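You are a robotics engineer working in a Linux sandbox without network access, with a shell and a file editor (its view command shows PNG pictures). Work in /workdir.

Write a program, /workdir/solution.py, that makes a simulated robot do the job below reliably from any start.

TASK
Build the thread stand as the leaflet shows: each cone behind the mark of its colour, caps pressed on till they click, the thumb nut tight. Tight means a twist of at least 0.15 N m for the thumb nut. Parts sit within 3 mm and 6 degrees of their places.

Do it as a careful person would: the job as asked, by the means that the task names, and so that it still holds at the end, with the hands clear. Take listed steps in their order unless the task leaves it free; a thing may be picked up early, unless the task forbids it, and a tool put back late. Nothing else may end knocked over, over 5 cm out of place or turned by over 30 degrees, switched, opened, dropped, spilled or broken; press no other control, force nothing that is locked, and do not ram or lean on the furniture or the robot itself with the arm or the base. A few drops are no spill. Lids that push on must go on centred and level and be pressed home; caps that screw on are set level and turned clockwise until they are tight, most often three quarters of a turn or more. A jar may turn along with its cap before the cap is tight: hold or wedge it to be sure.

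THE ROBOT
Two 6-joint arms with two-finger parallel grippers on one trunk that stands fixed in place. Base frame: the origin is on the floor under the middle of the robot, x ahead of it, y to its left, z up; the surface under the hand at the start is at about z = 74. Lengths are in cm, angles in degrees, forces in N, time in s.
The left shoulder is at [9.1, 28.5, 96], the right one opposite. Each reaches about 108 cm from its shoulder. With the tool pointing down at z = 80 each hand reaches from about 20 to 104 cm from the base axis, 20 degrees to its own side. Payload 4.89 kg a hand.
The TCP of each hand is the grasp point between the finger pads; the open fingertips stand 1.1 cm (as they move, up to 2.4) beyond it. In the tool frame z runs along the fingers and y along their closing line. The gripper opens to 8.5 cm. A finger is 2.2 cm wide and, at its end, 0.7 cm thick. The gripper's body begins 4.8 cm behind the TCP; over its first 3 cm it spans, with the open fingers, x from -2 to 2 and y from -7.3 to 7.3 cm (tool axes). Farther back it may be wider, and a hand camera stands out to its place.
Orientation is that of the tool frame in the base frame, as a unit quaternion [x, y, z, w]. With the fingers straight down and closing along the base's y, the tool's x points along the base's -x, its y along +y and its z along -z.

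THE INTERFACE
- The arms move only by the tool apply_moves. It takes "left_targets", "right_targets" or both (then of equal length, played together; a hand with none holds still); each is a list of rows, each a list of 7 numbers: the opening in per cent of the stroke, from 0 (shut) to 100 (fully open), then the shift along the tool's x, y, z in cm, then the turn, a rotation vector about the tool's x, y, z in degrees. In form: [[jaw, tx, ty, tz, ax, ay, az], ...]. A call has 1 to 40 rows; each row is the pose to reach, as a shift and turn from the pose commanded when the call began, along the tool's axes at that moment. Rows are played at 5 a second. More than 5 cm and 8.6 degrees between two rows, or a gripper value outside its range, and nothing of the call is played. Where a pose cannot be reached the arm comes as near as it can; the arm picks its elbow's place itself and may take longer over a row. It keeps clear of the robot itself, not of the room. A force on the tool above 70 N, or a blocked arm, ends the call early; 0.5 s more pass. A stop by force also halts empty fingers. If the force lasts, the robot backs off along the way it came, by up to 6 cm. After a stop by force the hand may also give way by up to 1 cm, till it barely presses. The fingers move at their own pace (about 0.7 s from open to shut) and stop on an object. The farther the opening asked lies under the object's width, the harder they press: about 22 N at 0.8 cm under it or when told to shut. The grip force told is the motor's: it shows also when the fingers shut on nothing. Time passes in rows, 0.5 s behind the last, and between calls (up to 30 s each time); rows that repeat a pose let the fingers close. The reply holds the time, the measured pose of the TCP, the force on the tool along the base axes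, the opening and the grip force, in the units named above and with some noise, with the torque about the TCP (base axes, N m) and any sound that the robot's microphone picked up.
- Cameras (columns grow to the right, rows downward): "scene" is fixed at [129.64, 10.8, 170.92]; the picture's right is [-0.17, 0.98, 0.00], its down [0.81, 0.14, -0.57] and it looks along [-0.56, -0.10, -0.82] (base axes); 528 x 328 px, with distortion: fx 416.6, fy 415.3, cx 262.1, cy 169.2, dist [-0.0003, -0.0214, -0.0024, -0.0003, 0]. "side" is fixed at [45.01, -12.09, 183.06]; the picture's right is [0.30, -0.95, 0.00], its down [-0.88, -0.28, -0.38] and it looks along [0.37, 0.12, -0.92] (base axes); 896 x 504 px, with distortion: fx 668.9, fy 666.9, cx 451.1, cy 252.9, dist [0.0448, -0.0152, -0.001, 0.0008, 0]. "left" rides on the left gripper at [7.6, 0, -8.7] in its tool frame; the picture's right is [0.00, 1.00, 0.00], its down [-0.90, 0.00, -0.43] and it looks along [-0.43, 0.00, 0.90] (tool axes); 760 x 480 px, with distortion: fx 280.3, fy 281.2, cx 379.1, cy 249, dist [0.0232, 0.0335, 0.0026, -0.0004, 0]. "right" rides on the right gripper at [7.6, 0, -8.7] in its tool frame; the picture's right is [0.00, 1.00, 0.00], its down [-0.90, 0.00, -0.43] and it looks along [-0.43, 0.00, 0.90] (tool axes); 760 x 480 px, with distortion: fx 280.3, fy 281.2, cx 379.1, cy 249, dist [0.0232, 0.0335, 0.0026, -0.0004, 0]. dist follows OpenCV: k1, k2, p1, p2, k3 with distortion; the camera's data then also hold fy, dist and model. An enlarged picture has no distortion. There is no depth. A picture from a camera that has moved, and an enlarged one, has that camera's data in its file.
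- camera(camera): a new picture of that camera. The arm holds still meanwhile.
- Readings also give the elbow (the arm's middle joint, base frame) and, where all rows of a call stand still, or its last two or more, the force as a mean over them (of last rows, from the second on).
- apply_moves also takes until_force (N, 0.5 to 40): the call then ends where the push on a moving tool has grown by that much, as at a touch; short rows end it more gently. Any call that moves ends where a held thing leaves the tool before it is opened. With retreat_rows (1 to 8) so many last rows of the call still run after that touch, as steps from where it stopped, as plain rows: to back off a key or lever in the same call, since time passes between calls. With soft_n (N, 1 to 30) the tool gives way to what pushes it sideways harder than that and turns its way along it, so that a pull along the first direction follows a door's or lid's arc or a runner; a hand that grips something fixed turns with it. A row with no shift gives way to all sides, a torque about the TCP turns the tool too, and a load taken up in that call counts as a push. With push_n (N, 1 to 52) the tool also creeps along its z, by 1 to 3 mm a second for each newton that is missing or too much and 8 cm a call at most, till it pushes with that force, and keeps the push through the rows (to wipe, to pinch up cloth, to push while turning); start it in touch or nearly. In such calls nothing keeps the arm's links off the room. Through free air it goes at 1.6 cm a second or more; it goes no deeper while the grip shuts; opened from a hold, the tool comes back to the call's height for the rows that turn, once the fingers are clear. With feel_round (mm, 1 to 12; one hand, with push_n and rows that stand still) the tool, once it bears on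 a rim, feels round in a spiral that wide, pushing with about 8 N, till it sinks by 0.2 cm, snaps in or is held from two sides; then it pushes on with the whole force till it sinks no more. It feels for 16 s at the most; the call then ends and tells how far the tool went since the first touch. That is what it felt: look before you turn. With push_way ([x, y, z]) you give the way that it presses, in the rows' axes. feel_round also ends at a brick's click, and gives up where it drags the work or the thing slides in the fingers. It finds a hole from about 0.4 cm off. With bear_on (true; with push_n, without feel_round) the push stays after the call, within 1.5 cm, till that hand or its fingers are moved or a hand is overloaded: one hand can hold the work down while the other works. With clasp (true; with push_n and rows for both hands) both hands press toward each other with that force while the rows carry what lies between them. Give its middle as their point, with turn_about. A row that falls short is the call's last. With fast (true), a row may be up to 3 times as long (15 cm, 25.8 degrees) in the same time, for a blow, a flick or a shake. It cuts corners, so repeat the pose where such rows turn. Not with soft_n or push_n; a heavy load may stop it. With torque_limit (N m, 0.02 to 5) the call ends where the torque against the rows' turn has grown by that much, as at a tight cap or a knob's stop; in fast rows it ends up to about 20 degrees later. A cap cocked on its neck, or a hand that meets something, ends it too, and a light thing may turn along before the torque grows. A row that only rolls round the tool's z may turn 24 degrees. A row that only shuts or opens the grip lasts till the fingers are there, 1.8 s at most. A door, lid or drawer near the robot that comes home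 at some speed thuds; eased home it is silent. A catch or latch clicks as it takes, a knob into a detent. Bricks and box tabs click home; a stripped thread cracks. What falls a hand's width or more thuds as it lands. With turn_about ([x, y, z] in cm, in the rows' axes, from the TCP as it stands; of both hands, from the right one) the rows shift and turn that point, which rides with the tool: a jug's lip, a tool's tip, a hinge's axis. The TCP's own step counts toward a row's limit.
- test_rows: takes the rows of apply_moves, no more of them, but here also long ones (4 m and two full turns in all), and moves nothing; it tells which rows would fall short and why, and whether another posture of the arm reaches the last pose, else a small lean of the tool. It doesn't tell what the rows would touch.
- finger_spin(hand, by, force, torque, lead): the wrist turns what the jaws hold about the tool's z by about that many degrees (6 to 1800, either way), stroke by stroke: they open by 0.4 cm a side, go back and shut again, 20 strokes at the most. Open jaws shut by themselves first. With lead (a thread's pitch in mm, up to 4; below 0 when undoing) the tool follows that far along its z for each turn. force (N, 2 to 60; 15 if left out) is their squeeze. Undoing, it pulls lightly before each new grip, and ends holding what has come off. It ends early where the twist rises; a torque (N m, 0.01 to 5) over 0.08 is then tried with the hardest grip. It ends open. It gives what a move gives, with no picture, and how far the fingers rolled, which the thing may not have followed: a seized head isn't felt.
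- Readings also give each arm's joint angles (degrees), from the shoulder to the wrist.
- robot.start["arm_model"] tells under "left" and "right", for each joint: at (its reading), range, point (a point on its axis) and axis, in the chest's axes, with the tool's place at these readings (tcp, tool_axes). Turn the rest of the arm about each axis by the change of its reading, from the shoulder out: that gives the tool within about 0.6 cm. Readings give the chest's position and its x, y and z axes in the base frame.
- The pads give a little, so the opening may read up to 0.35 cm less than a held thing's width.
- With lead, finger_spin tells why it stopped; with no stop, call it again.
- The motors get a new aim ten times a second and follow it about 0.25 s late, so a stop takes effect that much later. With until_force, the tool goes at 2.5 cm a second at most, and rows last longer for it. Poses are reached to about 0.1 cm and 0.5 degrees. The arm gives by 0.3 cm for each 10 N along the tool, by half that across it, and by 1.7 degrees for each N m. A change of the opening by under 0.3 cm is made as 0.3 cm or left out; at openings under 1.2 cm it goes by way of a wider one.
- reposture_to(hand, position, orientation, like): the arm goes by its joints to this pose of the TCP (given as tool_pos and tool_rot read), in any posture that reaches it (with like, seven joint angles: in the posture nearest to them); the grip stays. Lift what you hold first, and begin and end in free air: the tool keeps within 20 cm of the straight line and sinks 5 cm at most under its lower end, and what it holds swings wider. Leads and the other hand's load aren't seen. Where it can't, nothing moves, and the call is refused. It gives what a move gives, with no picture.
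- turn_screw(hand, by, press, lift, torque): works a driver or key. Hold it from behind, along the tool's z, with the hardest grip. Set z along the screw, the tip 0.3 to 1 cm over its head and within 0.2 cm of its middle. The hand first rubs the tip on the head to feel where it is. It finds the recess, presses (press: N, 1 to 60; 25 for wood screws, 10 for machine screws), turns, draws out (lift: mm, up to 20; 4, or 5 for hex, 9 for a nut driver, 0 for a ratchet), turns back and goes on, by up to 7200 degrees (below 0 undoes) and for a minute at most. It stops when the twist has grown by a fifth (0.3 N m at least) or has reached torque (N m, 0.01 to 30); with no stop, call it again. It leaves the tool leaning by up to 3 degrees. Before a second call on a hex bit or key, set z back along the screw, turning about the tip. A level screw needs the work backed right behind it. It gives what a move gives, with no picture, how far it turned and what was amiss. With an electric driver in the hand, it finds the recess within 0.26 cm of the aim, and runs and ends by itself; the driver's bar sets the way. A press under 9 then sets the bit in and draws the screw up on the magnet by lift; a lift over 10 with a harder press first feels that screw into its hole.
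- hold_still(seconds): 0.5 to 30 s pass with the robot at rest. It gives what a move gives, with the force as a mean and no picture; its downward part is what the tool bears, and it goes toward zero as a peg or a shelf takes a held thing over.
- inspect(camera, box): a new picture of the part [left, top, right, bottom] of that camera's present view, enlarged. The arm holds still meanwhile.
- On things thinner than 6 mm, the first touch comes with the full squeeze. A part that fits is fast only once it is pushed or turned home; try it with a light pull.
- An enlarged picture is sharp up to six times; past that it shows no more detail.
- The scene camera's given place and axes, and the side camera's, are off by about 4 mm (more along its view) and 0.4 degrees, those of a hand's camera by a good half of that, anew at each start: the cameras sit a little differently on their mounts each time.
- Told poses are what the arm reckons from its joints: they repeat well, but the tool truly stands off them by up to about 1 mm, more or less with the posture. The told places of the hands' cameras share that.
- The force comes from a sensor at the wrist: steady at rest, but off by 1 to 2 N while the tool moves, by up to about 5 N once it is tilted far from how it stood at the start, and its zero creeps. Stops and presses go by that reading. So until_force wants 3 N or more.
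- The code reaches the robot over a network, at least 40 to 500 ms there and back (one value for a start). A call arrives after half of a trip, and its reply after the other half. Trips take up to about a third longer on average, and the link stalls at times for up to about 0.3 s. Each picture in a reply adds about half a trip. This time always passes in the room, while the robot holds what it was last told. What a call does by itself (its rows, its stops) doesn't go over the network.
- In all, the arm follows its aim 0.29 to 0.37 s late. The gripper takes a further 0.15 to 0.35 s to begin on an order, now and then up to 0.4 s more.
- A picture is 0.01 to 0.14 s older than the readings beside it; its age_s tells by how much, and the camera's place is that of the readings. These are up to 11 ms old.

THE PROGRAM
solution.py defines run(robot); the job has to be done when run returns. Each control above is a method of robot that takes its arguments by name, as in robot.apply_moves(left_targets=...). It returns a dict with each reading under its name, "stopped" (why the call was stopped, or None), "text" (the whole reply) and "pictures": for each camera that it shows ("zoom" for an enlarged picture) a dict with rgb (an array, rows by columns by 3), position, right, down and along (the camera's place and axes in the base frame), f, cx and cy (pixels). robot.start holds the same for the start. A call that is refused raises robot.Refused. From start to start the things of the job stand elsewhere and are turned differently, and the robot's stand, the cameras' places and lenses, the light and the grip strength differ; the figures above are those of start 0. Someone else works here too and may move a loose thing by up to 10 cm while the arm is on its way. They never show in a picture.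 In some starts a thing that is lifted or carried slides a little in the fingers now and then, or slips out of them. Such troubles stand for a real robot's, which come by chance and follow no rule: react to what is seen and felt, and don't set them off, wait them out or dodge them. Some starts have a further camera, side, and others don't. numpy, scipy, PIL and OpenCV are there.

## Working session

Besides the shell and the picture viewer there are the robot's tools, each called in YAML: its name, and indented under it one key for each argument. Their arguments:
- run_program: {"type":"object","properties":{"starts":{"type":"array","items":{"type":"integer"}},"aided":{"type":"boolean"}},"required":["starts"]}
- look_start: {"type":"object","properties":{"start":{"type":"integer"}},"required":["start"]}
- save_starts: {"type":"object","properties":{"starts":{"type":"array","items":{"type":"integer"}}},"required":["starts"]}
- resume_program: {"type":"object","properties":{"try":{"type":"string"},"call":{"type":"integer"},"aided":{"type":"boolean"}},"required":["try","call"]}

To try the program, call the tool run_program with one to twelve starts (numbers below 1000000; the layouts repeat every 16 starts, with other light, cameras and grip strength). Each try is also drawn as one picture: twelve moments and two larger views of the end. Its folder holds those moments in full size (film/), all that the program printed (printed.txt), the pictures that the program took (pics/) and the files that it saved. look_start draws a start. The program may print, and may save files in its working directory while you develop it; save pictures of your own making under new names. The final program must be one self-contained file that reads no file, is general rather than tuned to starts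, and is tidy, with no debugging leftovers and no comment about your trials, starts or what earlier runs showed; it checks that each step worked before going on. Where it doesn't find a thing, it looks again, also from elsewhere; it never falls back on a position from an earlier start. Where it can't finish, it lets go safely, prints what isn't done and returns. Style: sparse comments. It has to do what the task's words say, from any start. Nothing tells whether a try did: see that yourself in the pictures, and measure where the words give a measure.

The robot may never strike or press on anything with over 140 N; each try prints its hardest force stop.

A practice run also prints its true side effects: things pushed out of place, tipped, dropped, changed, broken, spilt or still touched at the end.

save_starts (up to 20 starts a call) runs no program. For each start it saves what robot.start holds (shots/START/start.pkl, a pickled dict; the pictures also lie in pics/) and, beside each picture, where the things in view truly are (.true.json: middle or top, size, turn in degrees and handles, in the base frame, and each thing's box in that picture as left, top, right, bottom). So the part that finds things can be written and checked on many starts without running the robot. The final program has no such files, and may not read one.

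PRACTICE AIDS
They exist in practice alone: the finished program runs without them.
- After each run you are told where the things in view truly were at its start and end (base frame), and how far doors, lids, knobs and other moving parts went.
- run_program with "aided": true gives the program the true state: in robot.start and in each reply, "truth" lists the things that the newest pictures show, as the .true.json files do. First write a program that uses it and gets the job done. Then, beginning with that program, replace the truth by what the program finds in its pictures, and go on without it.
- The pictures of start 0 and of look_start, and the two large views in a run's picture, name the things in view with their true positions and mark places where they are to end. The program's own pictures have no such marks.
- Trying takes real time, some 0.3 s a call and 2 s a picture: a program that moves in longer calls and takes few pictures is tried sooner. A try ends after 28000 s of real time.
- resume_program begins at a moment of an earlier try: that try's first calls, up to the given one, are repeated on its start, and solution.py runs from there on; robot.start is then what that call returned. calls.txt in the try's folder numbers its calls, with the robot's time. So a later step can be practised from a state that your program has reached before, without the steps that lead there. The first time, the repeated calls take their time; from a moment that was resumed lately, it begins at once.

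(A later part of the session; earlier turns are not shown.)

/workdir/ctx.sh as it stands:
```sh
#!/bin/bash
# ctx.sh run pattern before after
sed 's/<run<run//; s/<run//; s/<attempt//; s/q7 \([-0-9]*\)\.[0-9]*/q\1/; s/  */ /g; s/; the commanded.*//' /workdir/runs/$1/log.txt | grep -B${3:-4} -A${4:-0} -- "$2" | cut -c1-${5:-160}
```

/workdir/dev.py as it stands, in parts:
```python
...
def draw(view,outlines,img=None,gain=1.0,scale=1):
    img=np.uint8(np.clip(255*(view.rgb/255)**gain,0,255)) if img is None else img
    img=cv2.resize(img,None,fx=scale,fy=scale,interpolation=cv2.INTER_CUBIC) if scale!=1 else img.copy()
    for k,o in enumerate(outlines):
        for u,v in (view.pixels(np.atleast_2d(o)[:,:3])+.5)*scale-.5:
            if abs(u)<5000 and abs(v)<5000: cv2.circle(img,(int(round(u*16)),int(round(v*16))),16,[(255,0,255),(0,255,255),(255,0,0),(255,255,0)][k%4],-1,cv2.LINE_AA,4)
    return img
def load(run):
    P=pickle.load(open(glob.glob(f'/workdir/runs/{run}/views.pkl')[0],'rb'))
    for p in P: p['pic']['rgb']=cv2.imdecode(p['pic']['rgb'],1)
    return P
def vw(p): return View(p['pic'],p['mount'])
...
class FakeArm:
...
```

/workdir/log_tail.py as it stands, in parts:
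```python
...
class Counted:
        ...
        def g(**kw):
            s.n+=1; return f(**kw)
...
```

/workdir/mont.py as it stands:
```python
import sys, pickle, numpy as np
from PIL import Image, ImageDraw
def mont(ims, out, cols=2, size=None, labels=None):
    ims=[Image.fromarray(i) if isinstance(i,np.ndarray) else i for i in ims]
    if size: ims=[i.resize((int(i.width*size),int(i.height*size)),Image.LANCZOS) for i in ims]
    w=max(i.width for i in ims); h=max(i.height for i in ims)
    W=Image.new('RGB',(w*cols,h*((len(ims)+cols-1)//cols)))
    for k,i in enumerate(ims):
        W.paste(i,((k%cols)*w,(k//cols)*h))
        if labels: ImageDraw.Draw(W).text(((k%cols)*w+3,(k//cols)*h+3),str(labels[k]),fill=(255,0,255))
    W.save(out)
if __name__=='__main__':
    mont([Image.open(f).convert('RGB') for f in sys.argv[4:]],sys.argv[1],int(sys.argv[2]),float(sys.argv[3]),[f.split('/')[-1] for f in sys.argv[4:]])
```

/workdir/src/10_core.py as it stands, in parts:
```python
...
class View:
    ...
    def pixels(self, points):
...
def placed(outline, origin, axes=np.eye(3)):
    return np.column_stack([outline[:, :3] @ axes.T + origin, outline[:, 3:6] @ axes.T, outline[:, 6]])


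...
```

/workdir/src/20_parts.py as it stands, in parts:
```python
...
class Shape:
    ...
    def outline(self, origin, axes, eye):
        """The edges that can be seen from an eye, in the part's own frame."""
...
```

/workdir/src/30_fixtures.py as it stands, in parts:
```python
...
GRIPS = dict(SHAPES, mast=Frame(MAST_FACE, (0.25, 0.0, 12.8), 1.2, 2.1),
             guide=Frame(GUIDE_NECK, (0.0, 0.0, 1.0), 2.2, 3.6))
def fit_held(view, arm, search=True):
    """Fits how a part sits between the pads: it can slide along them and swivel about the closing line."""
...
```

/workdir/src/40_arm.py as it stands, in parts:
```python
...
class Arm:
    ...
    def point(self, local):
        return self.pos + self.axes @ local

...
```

```bash
cd /workdir && ./ctx.sh 016_start163 "guide sticks" 9 9 200; python3 - <<'EOF'
import pickle
for r in ('160','163','165','167','172'):
    P=pickle.load(open(f'/workdir/runs/016_start{r}/views.pkl','rb'))
    print(r,[(k,p['held']['kind']) for k,p in enumerate(P) if p['held'] and p['held']['kind'] in('guide','mast')])
EOF
```

```text
 . 803.80 r move<settle<enter [ 96.72 -11.83 98.71] [-3.1 37.2] g 2.19 F [-0.3 0.6 -1.4] T -0.02 q-167
 . 807.20 r probe<enter<fit_guide [ 96.78 -11.85 96.1 ] [-3.1 37.2] g 2.19 F [-0.9 1. -1. ] T -0.06 q-167
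entered 0 [ 0.04 -0. -2.02]
 . 808.50 r probe<lower<fit_guide [ 96.7 -11.87 95.94] [-3.1 37. ] g 2.19 F [-0.6 0.8 -0.4] T -0.06 q-167 TOUCH
seated guide [-0.05 -0.02 0.52]
 . 810.00 r probe<lower<fit_guide [ 96.67 -11.87 95.91] [-3.1 37.1] g 2.19 F [-0.6 1.1 -0.1] T -0.07 q-167 TOUCH
seated guide [-0.08 -0.02 0.49]
 . 811.40 r probe<lower<fit_guide [ 96.68 -11.82 95.88] [-3. 37.2] g 2.19 F [-1.9 1.3 12.4] T -0.07 q-167
seated guide [-0.06 0.03 0.47]
SETBACK the guide sticks on the mast
 . 813.00 r move<rise<put_back [ 96.8 -11.8 99.32] [-3.1 37.2] g 2.19 F [-0.3 0.9 -0.5] T -0.06 q-167
 . 814.30 r move<rise<put_back [ 96.64 -11.84 100.04] [-3.1 37.2] g 2.19 F [-0.5 1.6 -1.5] T -0.13 q-167
 . 816.90 r move<put_back<let_go [ 73.79 -13.73 99.98] [-3. 37.2] g 2.19 F [-0.2 0.8 -1.3] T -0.06 q-164
 . 821.30 r move<put_back<let_go [ 73.62 -13.79 100.03] [-138.9 33.1] g 2.19 F [ 1.3 -1.8 -1.5] T -0.19 q-20 right hand out of reach, approached as far as the arm can: row 18 (row 18: joint 3 at its e
 . 822.40 r move<put_back<let_go [ 73.52 -13.89 99.97] [-142.8 32.6] g 2.19 F [ 0.7 -0.8 -1.4] T -0.10 q-18 right hand out of reach, approached as far as the arm can: row 1 (row 1: joint 3 at its end 
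 . 831.20 r probe<put_back<let_go [ 73.73 -13.72 80.76] [-142.6 32.7] g 2.19 F [ 1.1 -1.6 -1.7] T -0.15 q-18
 . 833.50 r probe<put_back<let_go [ 73.83 -13.73 78.11] [-142.9 32.5] g 2.19 F [ 0.5 -1. -2.1] T -0.10 q-17 TOUCH
 . 835.10 r grip<release<put_back [ 73.84 -13.72 78.13] [-142.4 32.7] g 3.63 F [ 0.6 -1.4 -1. ] T -0.13 q-18
 . 838.50 r move<rise<release [ 73.65 -13.73 99.69] [-142.4 32.6] g 3.63 F [ 1.2 -0.1 -0.7] T -0.09 q-18
160 [(71, 'mast'), (72, 'mast'), (75, 'guide')]
163 [(73, 'mast'), (74, 'mast'), (77, 'guide'), (88, 'guide')]
165 [(78, 'mast'), (79, 'mast'), (82, 'guide')]
167 [(79, 'mast'), (80, 'mast'), (83, 'guide')]
172 [(78, 'mast'), (79, 'mast'), (82, 'guide')]
```

```bash
cd /workdir && cat > hv.py <<'EOF'
# hv.py run:k ... overlay prior (magenta) and fit (cyan) of the held part
from dev import *
ims=[]; C={}
for a in sys.argv[1:]:
    run,k=a.split(':'); run=glob.glob(f'runs/{run}')[0][5:] if '_' in run else glob.glob(f'runs/*_start{run}')[-1][5:]
    P=C.setdefault(run,None) or load(run); C[run]=P
    p=P[int(k)]; v=vw(p); arm=FakeArm(p); g=GRIPS[arm.held.kind]
    h,f=fit_held(v,arm); os_=[]
    for q in (arm.held,h):
        o,ax=arm.point(q.origin),arm.axes@q.axes; os_.append(placed(g.outline(o,ax,v.eye),o,ax))
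    uv=v.pixels(np.vstack(os_)[:,:3]); c=(uv.min(0)+uv.max(0))/2; r=np.ptp(uv,axis=0).max()/2+20
    s=min(3,460/(2*r)); im=draw(v,os_,gain=.6,scale=s)
    M=np.float32([[1,0,230-c[0]*s],[0,1,230-c[1]*s]]); ims.append(cv2.warpAffine(im,M,(460,460)))
mont(ims,'v/a.png',3,size=1,labels=sys.argv[1:])
EOF
for r in 160 164 167; do awk -v r=$r '/PIC/{p=$2} /^held (holder|cap)/{print r":"p,$0}' runs/016_start$r/log.txt | sed 's/  */ /g' | cut -c1-110; done | grep " [45]\.[0-9]* [-0-9. ]*\] 0\| 0\.[34][0-9]* -\?0\.[0-9]* [-0-9.]* [-0-9. ]*\] 0" | head; python3 hv.py 163:77 165:82 172:78 160:25 160:61 164:58
```

```text
160:23 held holder [-0.05 0.05 0. 0. 4. 0. ] [-0.06 0.05 -0.05 0.02 4.21 0. ] 0.73
160:31 held holder [0. 0.05 0.4 0. 4. 0. ] [-0.06 0.06 -0.07 -0.07 5.38 0. ] 0.63
160:63 held cap [-0.05 0.05 0.2 0. 0. 0. ] [-0.03 0.08 0.32 0.01 2.69 -0. ] 0.43
164:35 held holder [-0.05 -0.1 0. 0. 4. 0. ] [-0.04 -0.08 -0.06 -0.01 4.59 0. ] 0.55
164:59 held cap [ 0. -0.1 0.4 0. 0. 0. ] [-0.03 -0.09 0.42 0.01 0.12 -0. ] 0.50
167:27 held holder [-0.05 0. 0.2 0. 4. 0. ] [-0.08 -0.02 -0.01 -0.09 4.49 0. ] 0.71
167:32 held holder [-0.1 0. -0.2 0. 4. 0. ] [-0.11 -0. -0.17 -0. 5.38 0. ] 0.56
167:37 held holder [-0.05 -0.05 0. 0. 4. 0. ] [-0.05 -0.04 -0.07 0.07 4.15 -0. ] 0.71
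167:41 held holder [-0.05 -0.05 0. 0. 4. 0. ] [-0.05 -0.05 -0.04 0.01 4.88 -0. ] 0.59
held guide [ 0.05  0.    0.    0.   -8.    0.  ] [ 0.017 -0.022  0.052 -0.033 -5.685  0.136] 0.7364864864864865
held guide [ 0.1  -0.05 -0.4   0.   -4.    0.  ] [ 0.093 -0.023 -0.216 -0.009 -5.772  0.072] 0.7905405405405406
held mast [ 0.   0.   1.   0.  -0.5  0. ] [ 0.001 -0.01   0.977 -0.056 -1.     0.002] 0.6854838709677419Traceback (most recent call last):
  File "/workdir/hv.py", line 7, in <module>
    p=P[int(k)]; v=vw(p); arm=FakeArm(p); g=GRIPS[arm.held.kind]
                                                  ^^^^^^^^^^^^^
AttributeError: 'NoneType' object has no attribute 'kind'
```

```bash
cd /workdir && wc -l src/*.py && cat src/00_head.py src/10_core.py
```

```text
   39 src/00_head.py
  187 src/10_core.py
  113 src/20_parts.py
  129 src/30_fixtures.py
  217 src/40_arm.py
  320 src/50_job.py
  232 src/60_top.py
 1237 total
"""Builds the overlocker thread stand: cups, holders, cones, caps, mast, thread guide, thumb nut.

The hands work leaning forward with their cameras on top: that reaches the stand, and the
camera then looks down the axis of the part in the fingers. Lengths in cm, angles in degrees.
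"""
import functools
import itertools

import cv2
import numpy as np
from scipy.spatial.transform import Rotation

UP = np.array([0.0, 0.0, 1.0])
TABLE = 74.0
FLOOR = TABLE + 0.4
DECK = TABLE + 1.5
PIN_TOP = TABLE + 10.1
SOCKET_TOP = TABLE + 4.5
CLEAR = PIN_TOP + 2.5
PIN_PLACES = (11.7, 3.9, -3.9, -11.7)
SOCKET_BEHIND = 6.0
STUD_TOP = DECK + 19.7
SEATS = {"cup": DECK, "holder": DECK + 0.4, "cone": DECK + 0.4, "cap": DECK + 7.4,
         "mast": DECK, "guide": DECK + 17.0, "nut": DECK + 18.4}
BORE = 0.33
TIGHT = 0.2
STROKE = 8.5
LEAN = 40.0
HUES = {"red": 355.0, "yellow": 48.0, "green": 132.0, "blue": 222.0}


class Setback(Exception):
    """A step went wrong in a way that another attempt may mend."""


class GiveUp(Exception):
    """The job cannot go on."""


def unit(v):
    return v / (np.linalg.norm(v, axis=-1, keepdims=True) + 1e-12)


def rotation(degrees):
    return Rotation.from_rotvec(degrees, degrees=True).as_matrix()


def yawed(degrees):
    return rotation([0.0, 0.0, degrees])


def wrap(degrees):
    return (degrees + 180.0) % 360.0 - 180.0


def at(xy, z):
    return np.array([xy[0], xy[1], z], float)


def apart(a, b):
    return float(np.hypot(a[0] - b[0], a[1] - b[1]))


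# ---------------------------------------------------------------- pictures

class View:
    """A picture with its camera; mount is the camera's measured offset from its told place."""

    def __init__(self, picture, mount=(0.0,) * 6):
        told = np.column_stack([picture["right"], picture["down"], picture["along"]])
        self.axes = told @ rotation(mount[3:])
        self.eye = np.array(picture["position"]) + told @ mount[:3]
        self.focal = np.array([picture["f"], picture.get("fy", picture["f"])])
        self.centre = np.array([picture["cx"], picture["cy"]])
        self.dist = picture.get("dist", np.zeros(5))
        self.rgb = cv2.GaussianBlur(np.float32(picture["rgb"]), (0, 0), 0.8)
        self.log = np.log(self.rgb + 20.0)

    def pixels(self, points):
        local = (np.asarray(points) - self.eye) @ self.axes
        x, y = np.moveaxis(local[..., :2] / np.maximum(local[..., 2:], 0.1), -1, 0)
        k1, k2, p1, p2 = self.dist[:4]
        r2 = np.minimum(x * x + y * y, 4.0)
        gain = 1 + k1 * r2 + k2 * r2 * r2
        u = x * gain + 2 * p1 * x * y + p2 * (r2 + 2 * x * x)
        v = y * gain + 2 * p2 * x * y + p1 * (r2 + 2 * y * y)
        return np.stack([u, v], -1) * self.focal + self.centre

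    def scale(self, point):
        """Pixels per cm at a point."""
        return self.focal[0] / max((point - self.eye) @ self.axes[:, 2], 1.0)

    def shows(self, points):
        uv = self.pixels(points)
        return np.all((uv > 2) & (uv < np.array(self.rgb.shape[1::-1]) - 3), -1)

    def sample(self, image, uv):
        return cv2.remap(image, np.float32(uv), None, cv2.INTER_LINEAR, borderMode=cv2.BORDER_REPLICATE)

    def colour(self, points):
        return np.median(self.sample(self.rgb, self.pixels(points)[None])[0], 0)


def ring(radius, height=0.0, count=48, sign=0):
    """Outline rows: point, direction, and the sign of the step in brightness towards its left (0: any)."""
    a = np.arange(count) * 2 * np.pi / count
    zero = np.zeros(count)
    return np.column_stack([radius * np.cos(a), radius * np.sin(a), zero + height,
                            -np.sin(a), np.cos(a), zero, zero + sign])


def line(start, end, count=12, sign=0):
    start, end = np.array(start, float), np.array(end, float)
    points = start + np.outer((np.arange(count) + 0.5) / count, end - start)
    return np.column_stack([points, np.tile(unit(end - start), (count, 1)), np.full(count, sign)])


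def square(half, height=0.0, count=10, sign=0):
    corners = [(half, -half, height), (half, half, height), (-half, half, height), (-half, -half, height)]
    return np.vstack([line(corners[k - 1], corners[k], count, sign) for k in range(4)])


def placed(outline, origin, axes=np.eye(3)):
    return np.column_stack([outline[:, :3] @ axes.T + origin, outline[:, 3:6] @ axes.T, outline[:, 6]])


def edge_profiles(view, outline, reach):
    """Strength of the picture's edges across each outline point, from -reach to reach pixels."""
    uv = view.pixels(outline[:, :3])
    along = unit(view.pixels(outline[:, :3] + 0.01 * outline[:, 3:6]) - uv)
    normal = np.column_stack([along[:, 1], -along[:, 0]])
    steps = np.arange(-reach - 1, reach + 2)
    across = uv[:, None] + steps[None, :, None] * normal[:, None]
    values = sum(view.sample(view.log, across + k * along[:, None]) for k in (-1.5, 0, 1.5)) / 3
    change = (values[:, 2:] - values[:, :-2]) / 2
    sign = outline[:, 6:7]
    strength = np.where(sign == 0, np.sqrt(np.mean(change ** 2, 2)), np.maximum(sign * change.mean(2), 0))
    return strength * view.shows(outline[:, :3])[:, None], normal


def fit_outline(view, outline_of, start, spread, reaches=(8, 5, 3, 3)):
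    """Fits the parameters of an outline to the picture's edges; also gives the share of it that was found."""
    start, spread = np.array(start, float), np.array(spread, float)
    x = start.copy()
    for reach in reaches:
        outline = outline_of(x)
        strength, normal = edge_profiles(view, outline, reach + 1)
        steps = np.arange(-reach, reach + 1)
        peak = 1 + np.argmax(strength[:, 1:-1] * np.exp(-0.5 * (steps / reach) ** 2), 1)
        before, top, after = (strength[np.arange(len(peak)), peak + k] for k in (-1, 0, 1))
        offset = steps[peak - 1] + np.clip((after - before) / (2 * (2 * top - before - after) + 1e-9), -0.5, 0.5)
        trust = top ** 2 / (top ** 2 + 0.02 ** 2) * (top >= np.maximum(before, after))
        uv = view.pixels(outline[:, :3])
        slopes = np.column_stack([np.sum((view.pixels(outline_of(x + 0.01 * d)[:, :3]) - uv) * normal, 1) * 100
                                  for d in np.diag(spread)])
        step = np.zeros(len(x))
        for width in np.geomspace(reach, 0.3 + 0.15 * reach, 6):
            weight = trust / (1 + ((offset - slopes @ step) / width) ** 2) ** 2 / 4
            step = np.linalg.solve(slopes.T @ (weight[:, None] * slopes) + np.eye(len(x)),
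                                   slopes.T @ (weight * offset) - (x - start) / spread)
        x += step * spread
    matched = np.sum((np.abs(offset - slopes @ step) < 1.5) & (trust > 0.2))
    return x, float(matched / max(np.sum(view.shows(outline[:, :3])), 0.5 * len(outline)))


def edge_scores(view, outline, origins, axes, blur=1.2):
    """For each of many poses, how well it lays the outline on the picture's edges."""
    turned = np.swapaxes(axes, -1, -2)
    points = origins[:, None] + outline[:, :3] @ turned
    uv = view.pixels(points)
    along = unit(view.pixels(points + 0.01 * outline[:, 3:6] @ turned) - uv)
    smooth = cv2.GaussianBlur(view.log, (0, 0), blur)
    right, down = (view.sample(cv2.Sobel(smooth, cv2.CV_32F, *order) / 8, uv) for order in ((1, 0), (0, 1)))
    change = right * along[..., 1:] - down * along[..., :1]
    sign = outline[:, 6]
    strength = np.where(sign == 0, np.sqrt(np.mean(change ** 2, 2)), np.maximum(sign * change.mean(2), 0))
    return np.sum(strength / (strength + 0.05 / blur), 1)


def grid(*spans):
    """All combinations of values, each kind given as (half range, step)."""
    ticks = [np.arange(-round(half / step), round(half / step) + 1) * step for half, step in spans]
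    return np.stack(np.meshgrid(*ticks, indexing="ij"), -1).reshape(-1, len(spans))


class Plan:
    """A picture's edges as seen from above, on level planes between two corners."""

    def __init__(self, view, low, high, pitch):
        self.view, self.pitch, self.fields = view, pitch, {}
        self.cells = np.stack(np.meshgrid(*[np.arange(low[k], high[k], pitch) for k in (0, 1)], indexing="ij"), -1)

    def field(self, height):
        """Cosine and sine of twice the edges' direction, weighted by their strength."""
        if height not in self.fields:
            points = np.dstack([self.cells, np.full(self.cells.shape[:2], height)])
            flat = self.view.sample(self.view.log, self.view.pixels(points))
            flat = cv2.GaussianBlur(flat, (0, 0), 0.5)
            gx, gy = (cv2.Sobel(flat, cv2.CV_32F, *order) / 8 for order in ((0, 1), (1, 0)))
            xx, yy, xy = (gx * gx).mean(2), (gy * gy).mean(2), (gx * gy).mean(2)
            strength = np.sqrt(xx + yy) + 1e-6
            weight = np.float32(self.view.shows(points) / (strength * (strength + 0.02)))
            self.fields[height] = [cv2.GaussianBlur(part * weight, (0, 0), 0.6) for part in (yy - xx, -2 * xy)]
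        return self.fields[height]

    def votes(self, outline, height):
        """For each cell, how well the outline about it lies on the edges, from -1 to 1."""
        index = np.rint(outline[:, :2] / self.pitch).astype(int)
        half = np.abs(index).max(0)
        angle = 2 * np.arctan2(outline[:, 4], outline[:, 3])
        total = 0.0
        for field, wave in zip(self.field(height), (np.cos, np.sin)):
            kernel = np.zeros(2 * half + 1, np.float32)
            np.add.at(kernel, tuple((index + half).T), wave(angle) / len(angle))
            total = total + cv2.filter2D(field, -1, kernel, borderType=cv2.BORDER_CONSTANT)
        return total

    def search(self, outline, height, yaws):
        """The best vote for a flat outline, with its place and turn."""
        results = []
        for yaw in yaws:
            votes = self.votes(placed(outline, np.zeros(3), yawed(yaw)), height)
            results.append((votes.max(), self.cells.reshape(-1, 2)[votes.argmax()], yaw))
        return max(results, key=lambda result: result[0])
```

```bash
cd /workdir && cat src/20_parts.py src/30_fixtures.py
```

```text
# ---------------------------------------------------------------- round parts

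class Shape:
    """A turned part: its outer profile and further visible rings, as (radius, height), and how it is gripped."""

    def __init__(self, profile, rings, marks, grip_height, width, opening, swivel=12.0):
        self.profile = np.array(profile)
        self.rings, self.marks = rings, marks
        self.radius, self.height = self.profile.max(0)
        self.columns = [((r0 + r1) / 2 + 0.1, h1) for (r0, _), (r1, h1) in zip(profile, profile[1:])]
        self.pivot = UP * min(grip_height + 0.7, self.height)
        self.grip_height, self.width, self.opening, self.swivel = grip_height, width, opening, swivel

    def radius_at(self, height):
        return np.interp(height, self.profile[:, 1], self.profile[:, 0], left=0.0, right=0.0)

    def outline(self, origin, axes, eye):
        """The edges that can be seen from an eye, in the part's own frame."""
        eye = (eye - origin) @ axes
        rows = [ring(radius, height, int(26 + 16 * radius)) for radius, height in self.rings]
        for (r0, h0), (r1, h1) in zip(self.profile, self.profile[1:]):
            cosine = (r0 + (r1 - r0) * (eye[2] - h0) / (h1 - h0)) / (np.hypot(*eye[:2]) + 1e-9)
            if h1 - h0 > 1.0 and abs(cosine) < 0.9:
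                for a in np.arctan2(eye[1], eye[0]) + np.arccos(cosine) * np.array([1, -1]):
                    rows.append(line(*[(r * np.cos(a), r * np.sin(a), h) for r, h in ((r0, h0), (r1, h1))], int(4 * (h1 - h0))))
        rows = np.vstack(rows)
        rays = rows[:, None, :3] + np.geomspace(0.15, 8.0, 16)[:, None] * unit(eye - rows[:, :3])[:, None]
        hidden = np.any(np.hypot(rays[..., 0], rays[..., 1]) < self.radius_at(rays[..., 2]) - 0.005, 1)
        inside = (rows[:, 2] > 0) & (np.hypot(rows[:, 0], rows[:, 1]) < self.radius_at(rows[:, 2]) - 1.0)
        return rows[~hidden | inside]


SHAPES = {
    "cup": Shape([(2.87, 0.0), (2.87, 1.4)], [(2.87, 0.0), (2.87, 1.4), (2.58, 1.4), (BORE, 0.4)],
                 [(2.87, 1.4), (2.58, 1.4), (BORE, 0.4)], 0.25, 5.7, 6.9),
    "holder": Shape([(1.5, 0.0), (1.17, 3.0)], [(1.5, 0.0), (1.17, 3.0), (BORE, 3.0)],
                    [(1.5, 0.0), (1.17, 3.0), (BORE, 3.0)], 1.4, 2.6, 4.2),
    "cone": Shape([(2.38, 0.0), (1.97, 6.0), (1.07, 6.01), (1.07, 7.0)], [(2.38, 0.0), (1.97, 6.0), (1.07, 7.0), (0.73, 7.0)],
                  [(1.97, 6.0), (1.07, 7.0), (0.73, 7.0)], 3.6, 4.2, 5.8),
    "cap": Shape([(1.6, 0.0), (1.6, 0.25), (0.9, 0.5), (0.9, 1.85), (0.8, 2.0)], [(1.6, 0.25), (0.82, 2.0)],
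                 [(1.6, 0.25), (0.82, 2.0)], 0.65, 1.8, 3.4),
    "nut": Shape([(0.8, 0.0), (0.8, 0.49), (1.39, 0.5), (1.39, 1.6)],
                 [(0.8, 0.0), (1.39, 0.5), (1.39, 1.6), (BORE, 1.6)],
                 [(1.39, 1.6), (BORE, 1.6)], 0.35, 2.8, 4.2, swivel=0.0),
}


class Part:
    def __init__(self, kind, origin, axes=np.eye(3), colour=None):
        self.kind, self.origin, self.axes, self.colour = kind, origin, axes, colour


def hue_and_saturation(rgb):
    hue, saturation, _ = cv2.cvtColor(np.float32(rgb).reshape(1, 1, 3) / 255, cv2.COLOR_RGB2HSV)[0, 0]
    return hue, saturation


def colour_name(rgb):
    hue, saturation = hue_and_saturation(rgb)
    name = min(HUES, key=lambda name: abs(wrap(hue - HUES[name])))
    return name if saturation > 0.25 else None


def fit_part(view, kind, origin, spread=(0.3, 0.3, 0.1), reaches=(5, 3, 2)):
    outline = SHAPES[kind].outline(origin, np.eye(3), view.eye)
    return fit_outline(view, lambda x: placed(outline, x), origin, spread, reaches)


def looks_like(view, kind, origin):
    """Whether the colours at this place suit the kind of part."""
    def shade(radius, height):
        return view.colour(origin + ring(radius, height, 16)[:, :3])

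    shape = SHAPES[kind]
    ground = shade(shape.radius + 0.6, 0.0).mean()
    if kind == "cone":
        return colour_name(shade(1.5, 6.0)) is not None and shade(0.9, 7.0).min() > shade(1.5, 6.0).min()
    height = 0.4 if kind == "cup" else shape.height
    face, middle = shade({"cup": 1.2, "cap": 0.55}.get(kind, 0.8), height), shade(0.1, height)
    hole = middle.mean() < 0.88 * face.mean()
    hue, saturation = hue_and_saturation(face)
    if kind == "nut":
        return hole and saturation > 0.2 and 20 < hue < 75
    if kind == "cup":
        return hole and saturation < 0.3 and face.mean() > 0.8 * ground
    if kind == "holder":
        return hole and saturation < 0.25 and shade(1.35, 1.2).mean() < ground
    return not hole and shade(1.3, 0.35).mean() < 0.75 * ground


def find_parts(view, low, high):
    """The round parts that stand upright between two corners on the table."""
    plan = Plan(view, low, high, 0.1)
    candidates = []
    for kind, shape in SHAPES.items():
        votes = np.mean([plan.votes(ring(radius, count=180), FLOOR - 0.1 + height) for radius, height in shape.marks], 0)
        peaks = (votes == cv2.dilate(votes, np.ones((15, 15)))) & (votes > 0.42)
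        for xy, vote in zip(plan.cells[peaks], votes[peaks]):
            origin, found = fit_part(view, kind, at(xy, FLOOR - 0.1))
            if vote + found > 1.0 and looks_like(view, kind, origin):
                candidates.append((vote + found + 0.1 * shape.height, kind, origin))
    parts, covered = [], []
    for _, kind, origin in sorted(candidates, key=lambda c: -c[0]):
        middle = view.pixels(origin + UP * SHAPES[kind].height / 2)
        if any(cv2.pointPolygonTest(hull, tuple(map(float, middle)), False) > 0 for hull in covered):
            continue
        covered.append(cv2.convexHull(np.float32(view.pixels(
            origin + np.vstack([ring(*row)[:, :3] for row in SHAPES[kind].profile])))))
        colour = colour_name(view.colour(origin + ring(1.5, 6.0)[:, :3])) if kind == "cone" else None
        parts.append(Part(kind, origin, colour=colour))
    return parts


# ---------------------------------------------------------------- stand, mast and guide

def path(corners, height=0.0, density=4.0, sign=0):
    points = [at(corner, height) for corner in corners]
    return np.vstack([line(a, b, max(4, int(density * apart(a, b))), sign) for a, b in zip(points, points[1:])])


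def mirrored(half):
    """An outline that is the same on both sides of its x axis."""
    return np.vstack([half, half * [1, -1, 1, -1, 1, 1, 1]])


# The stand's origin is on its deck in the middle of the pins, x points away from the marks.
MARKS = np.vstack([path([(-4.15, y - 1.95), (-3.2, y - 1.95), (-3.2, y + 1.95), (-4.15, y + 1.95)], 0.0, 8) for y in PIN_PLACES])
RIM = mirrored(path([(-3.5, 15.5), (6.5, 15.5)], -0.2, 3))
SOCKET = np.vstack([square(1.2), square(0.62, sign=-1)])

# The guide's origin is under the middle of its hub, x points away from its bar.
HUB = np.vstack([square(1.1, 1.4), square(0.42, 1.4, 6, -1)])
BAR = mirrored(path([(-1.3, 0.7), (-5.3, 0.7), (-5.3, 13.0), (-6.7, 13.0), (-6.7, 0.0)], 1.2, 2))
DOTS = np.vstack([placed(ring(0.45, 1.2, 10), [-6.0, y, 0.0]) for y in PIN_PLACES])
GUIDE = np.vstack([HUB, BAR, DOTS])
GUIDE_MIDDLE = np.vstack([HUB, mirrored(path([(-1.3, 0.7), (-5.3, 0.7), (-5.3, 2.5)], 1.2, 5))])
GUIDE_NECK = np.vstack([square(1.08, 1.4), square(0.42, 1.4, 8), square(0.42, 0.0, 8),
                        mirrored(path([(-1.3, 0.7), (-5.0, 0.7)], 1.25, 6))])

# The top of the standing mast, bare and with the guide on it; the origin is the top of the stud.
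STUD = np.vstack([ring(0.22, 0.0, 24), ring(0.3, -0.08, 24)])
TENON = np.vstack([STUD, square(0.4, -1.3), square(0.58, -2.7)])
CROWN = np.vstack([STUD, square(0.42, -1.3), square(1.08, -1.3, 16)])

# The lying mast's origin is the middle of its foot, x points to its stud.
MAST = mirrored(np.vstack([path([(0.0, 0.6), (17.0, 0.6)], 0.6, 2), path([(0.0, 0.0), (0.0, 0.6)], 0.6, 14),
                           path([(17.0, 0.6), (17.0, 0.4), (18.4, 0.4), (18.4, 0.0)], 0.4, 8),
                           path([(18.5, 0.25), (19.6, 0.25)], 0.0, 8)]))

# Held, the mast's z points to its stud and its x to the camera.
MAST_FACE = mirrored(np.vstack([line((0.6, 0.6, 1.3), (0.6, 0.6, 10.5), 24), line((0.6, 0.6, 0.1), (0.6, 0.6, 1.3), 12),
                                line((0.6, 0.0, 0.0), (0.6, 0.5, 0.0), 10), line((0.6, 0.6, 15.0), (0.6, 0.6, 17.0), 8),
                                line((0.6, 0.0, 17.0), (0.6, 0.55, 17.0), 8)]))
MAST_BLANK = np.vstack([line((0.6, -0.35, z), (0.6, 0.35, z), 8) for z in np.arange(0.4, 3.5, 0.1)])


class Frame:
    """A part that is not round: its edges as seen in the hand, and how it is gripped."""

    def __init__(self, edges, pivot, width, opening):
        self.edges, self.pivot, self.width, self.opening, self.swivel = edges, np.array(pivot), width, opening, 14.0

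    def outline(self, *_):
        return self.edges


GRIPS = dict(SHAPES, mast=Frame(MAST_FACE, (0.25, 0.0, 12.8), 1.2, 2.1),
             guide=Frame(GUIDE_NECK, (0.0, 0.0, 1.0), 2.2, 3.6))


def fit_held(view, arm, search=True):
    """Fits how a part sits between the pads: it can slide along them and swivel about the closing line."""
    held, grip = arm.held, GRIPS[arm.held.kind]
    axes = arm.axes @ held.axes
    pivot = arm.point(held.origin) + axes @ grip.pivot
    ways = np.array([np.cross(arm.axes[:, 1], axes[:, 2]), arm.axes[:, 1], axes[:, 2]])

    def pose(x):
        turned = rotation(x[..., 3:] @ ways) @ axes
        return pivot + x[..., :3] @ ways - turned @ grip.pivot, turned

    start, spread = np.zeros(6), [0.02, 0.05, 0.02, 0.2, 0.1, 0.2]
    if search:
        if held.kind == "mast":
            guesses = grid((0, 1), (0.1, 0.1), (1.5, 0.1), (0, 1), (grip.swivel, 0.5), (0, 1))
            spread = [0.05, 0.05, 0.3, 0.3, 3.0, 0.3]
        else:
            guesses = grid((0.7, 0.05), (0.1, 0.05), (0.6, 0.2), (0, 1), (grip.swivel, 4.0), (0, 1))
            spread = [0.2, 0.05, 0.2, 0.3, 0.3 + 0.2 * grip.swivel, 0.3]
        outline = grip.outline(*pose(start), view.eye)
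        blur = 0.025 * view.scale(pivot) + 0.3
        scores = edge_scores(view, outline, *pose(guesses), blur)
        if held.kind == "mast":
            scores -= edge_scores(view, MAST_BLANK, *pose(guesses), blur)
        start = guesses[scores.argmax()]
    outline = grip.outline(*pose(start), view.eye)
    x, found = fit_outline(view, lambda x: placed(outline, *pose(x)), start, spread, (8, 5, 3, 2))
    note("held", held.kind, start, x, found)
    return arm.local(Part(held.kind, *pose(x), held.colour)), found


def fit_level(view, outline, origin, yaw, spread=(0.3, 0.3, 0.05, 1.0), reaches=(6, 4, 3, 2)):
    x, found = fit_outline(view, lambda x: placed(outline, x[:3], yawed(x[3])), np.r_[origin, yaw], spread, reaches)
    return x[:3], x[3], found


def find_level(view, outline, level, low, high, yaws, pitch=0.15):
    """Looks for a thing whose origin is at a known level; gives its place, its turn and how well it fits."""
    height = level + np.median(outline[:, 2])
    vote, xy, yaw = Plan(view, low, high, pitch).search(outline, height, yaws)
    origin, yaw, found = fit_level(view, outline, at(xy, level), yaw)
    return origin, yaw, (vote + found) / 2


def find_pin(view, guess):
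    """The top of a chamfered pin near a guess."""
    outline = np.vstack([ring(0.3, -0.1, 24), ring(0.2, 0.0, 16)])
    _, xy, _ = Plan(view, guess - 1.6, guess + 1.6, 0.025).search(np.vstack([ring(0.3), ring(0.2)]), guess[2] - 0.05, [0.0])
    return fit_outline(view, lambda x: placed(outline, x), at(xy, guess[2]), [0.05, 0.05, 0.01], (3, 2, 2))


def find_near(view, outline, guess, yaw, spans, spread):
    """Looks for a thing of known turn around a guess; gives its place, its turn and the share of it that was found."""
    shifts = grid(*spans)
    blur = 0.4 * spans[0][1] * view.scale(guess) + 0.6
    scores = edge_scores(view, placed(outline, np.zeros(3), yawed(yaw)), guess + shifts, np.eye(3), blur)
    return fit_level(view, outline, guess + shifts[scores.argmax()], yaw, spread)


def find_stud(outline, yaw, view, guess):
    top, _, found = find_near(view, outline, guess, yaw, ((1.2, 0.03), (1.2, 0.03), (0, 1)), (0.05, 0.05, 0.02, 0.5))
    return top, found


def find_seated(view, kind, seat):
    """Where a round part is that should be at or a little above its seat."""
    outline = SHAPES[kind].outline(seat, np.eye(3), view.eye)
    origin, _, found = find_near(view, outline, seat + 0.4 * UP, 0.0, ((0.5, 0.05), (0.5, 0.05), (0.8, 0.1)),
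                                 (0.1, 0.1, 0.2, 0.01))
    return origin, found
```

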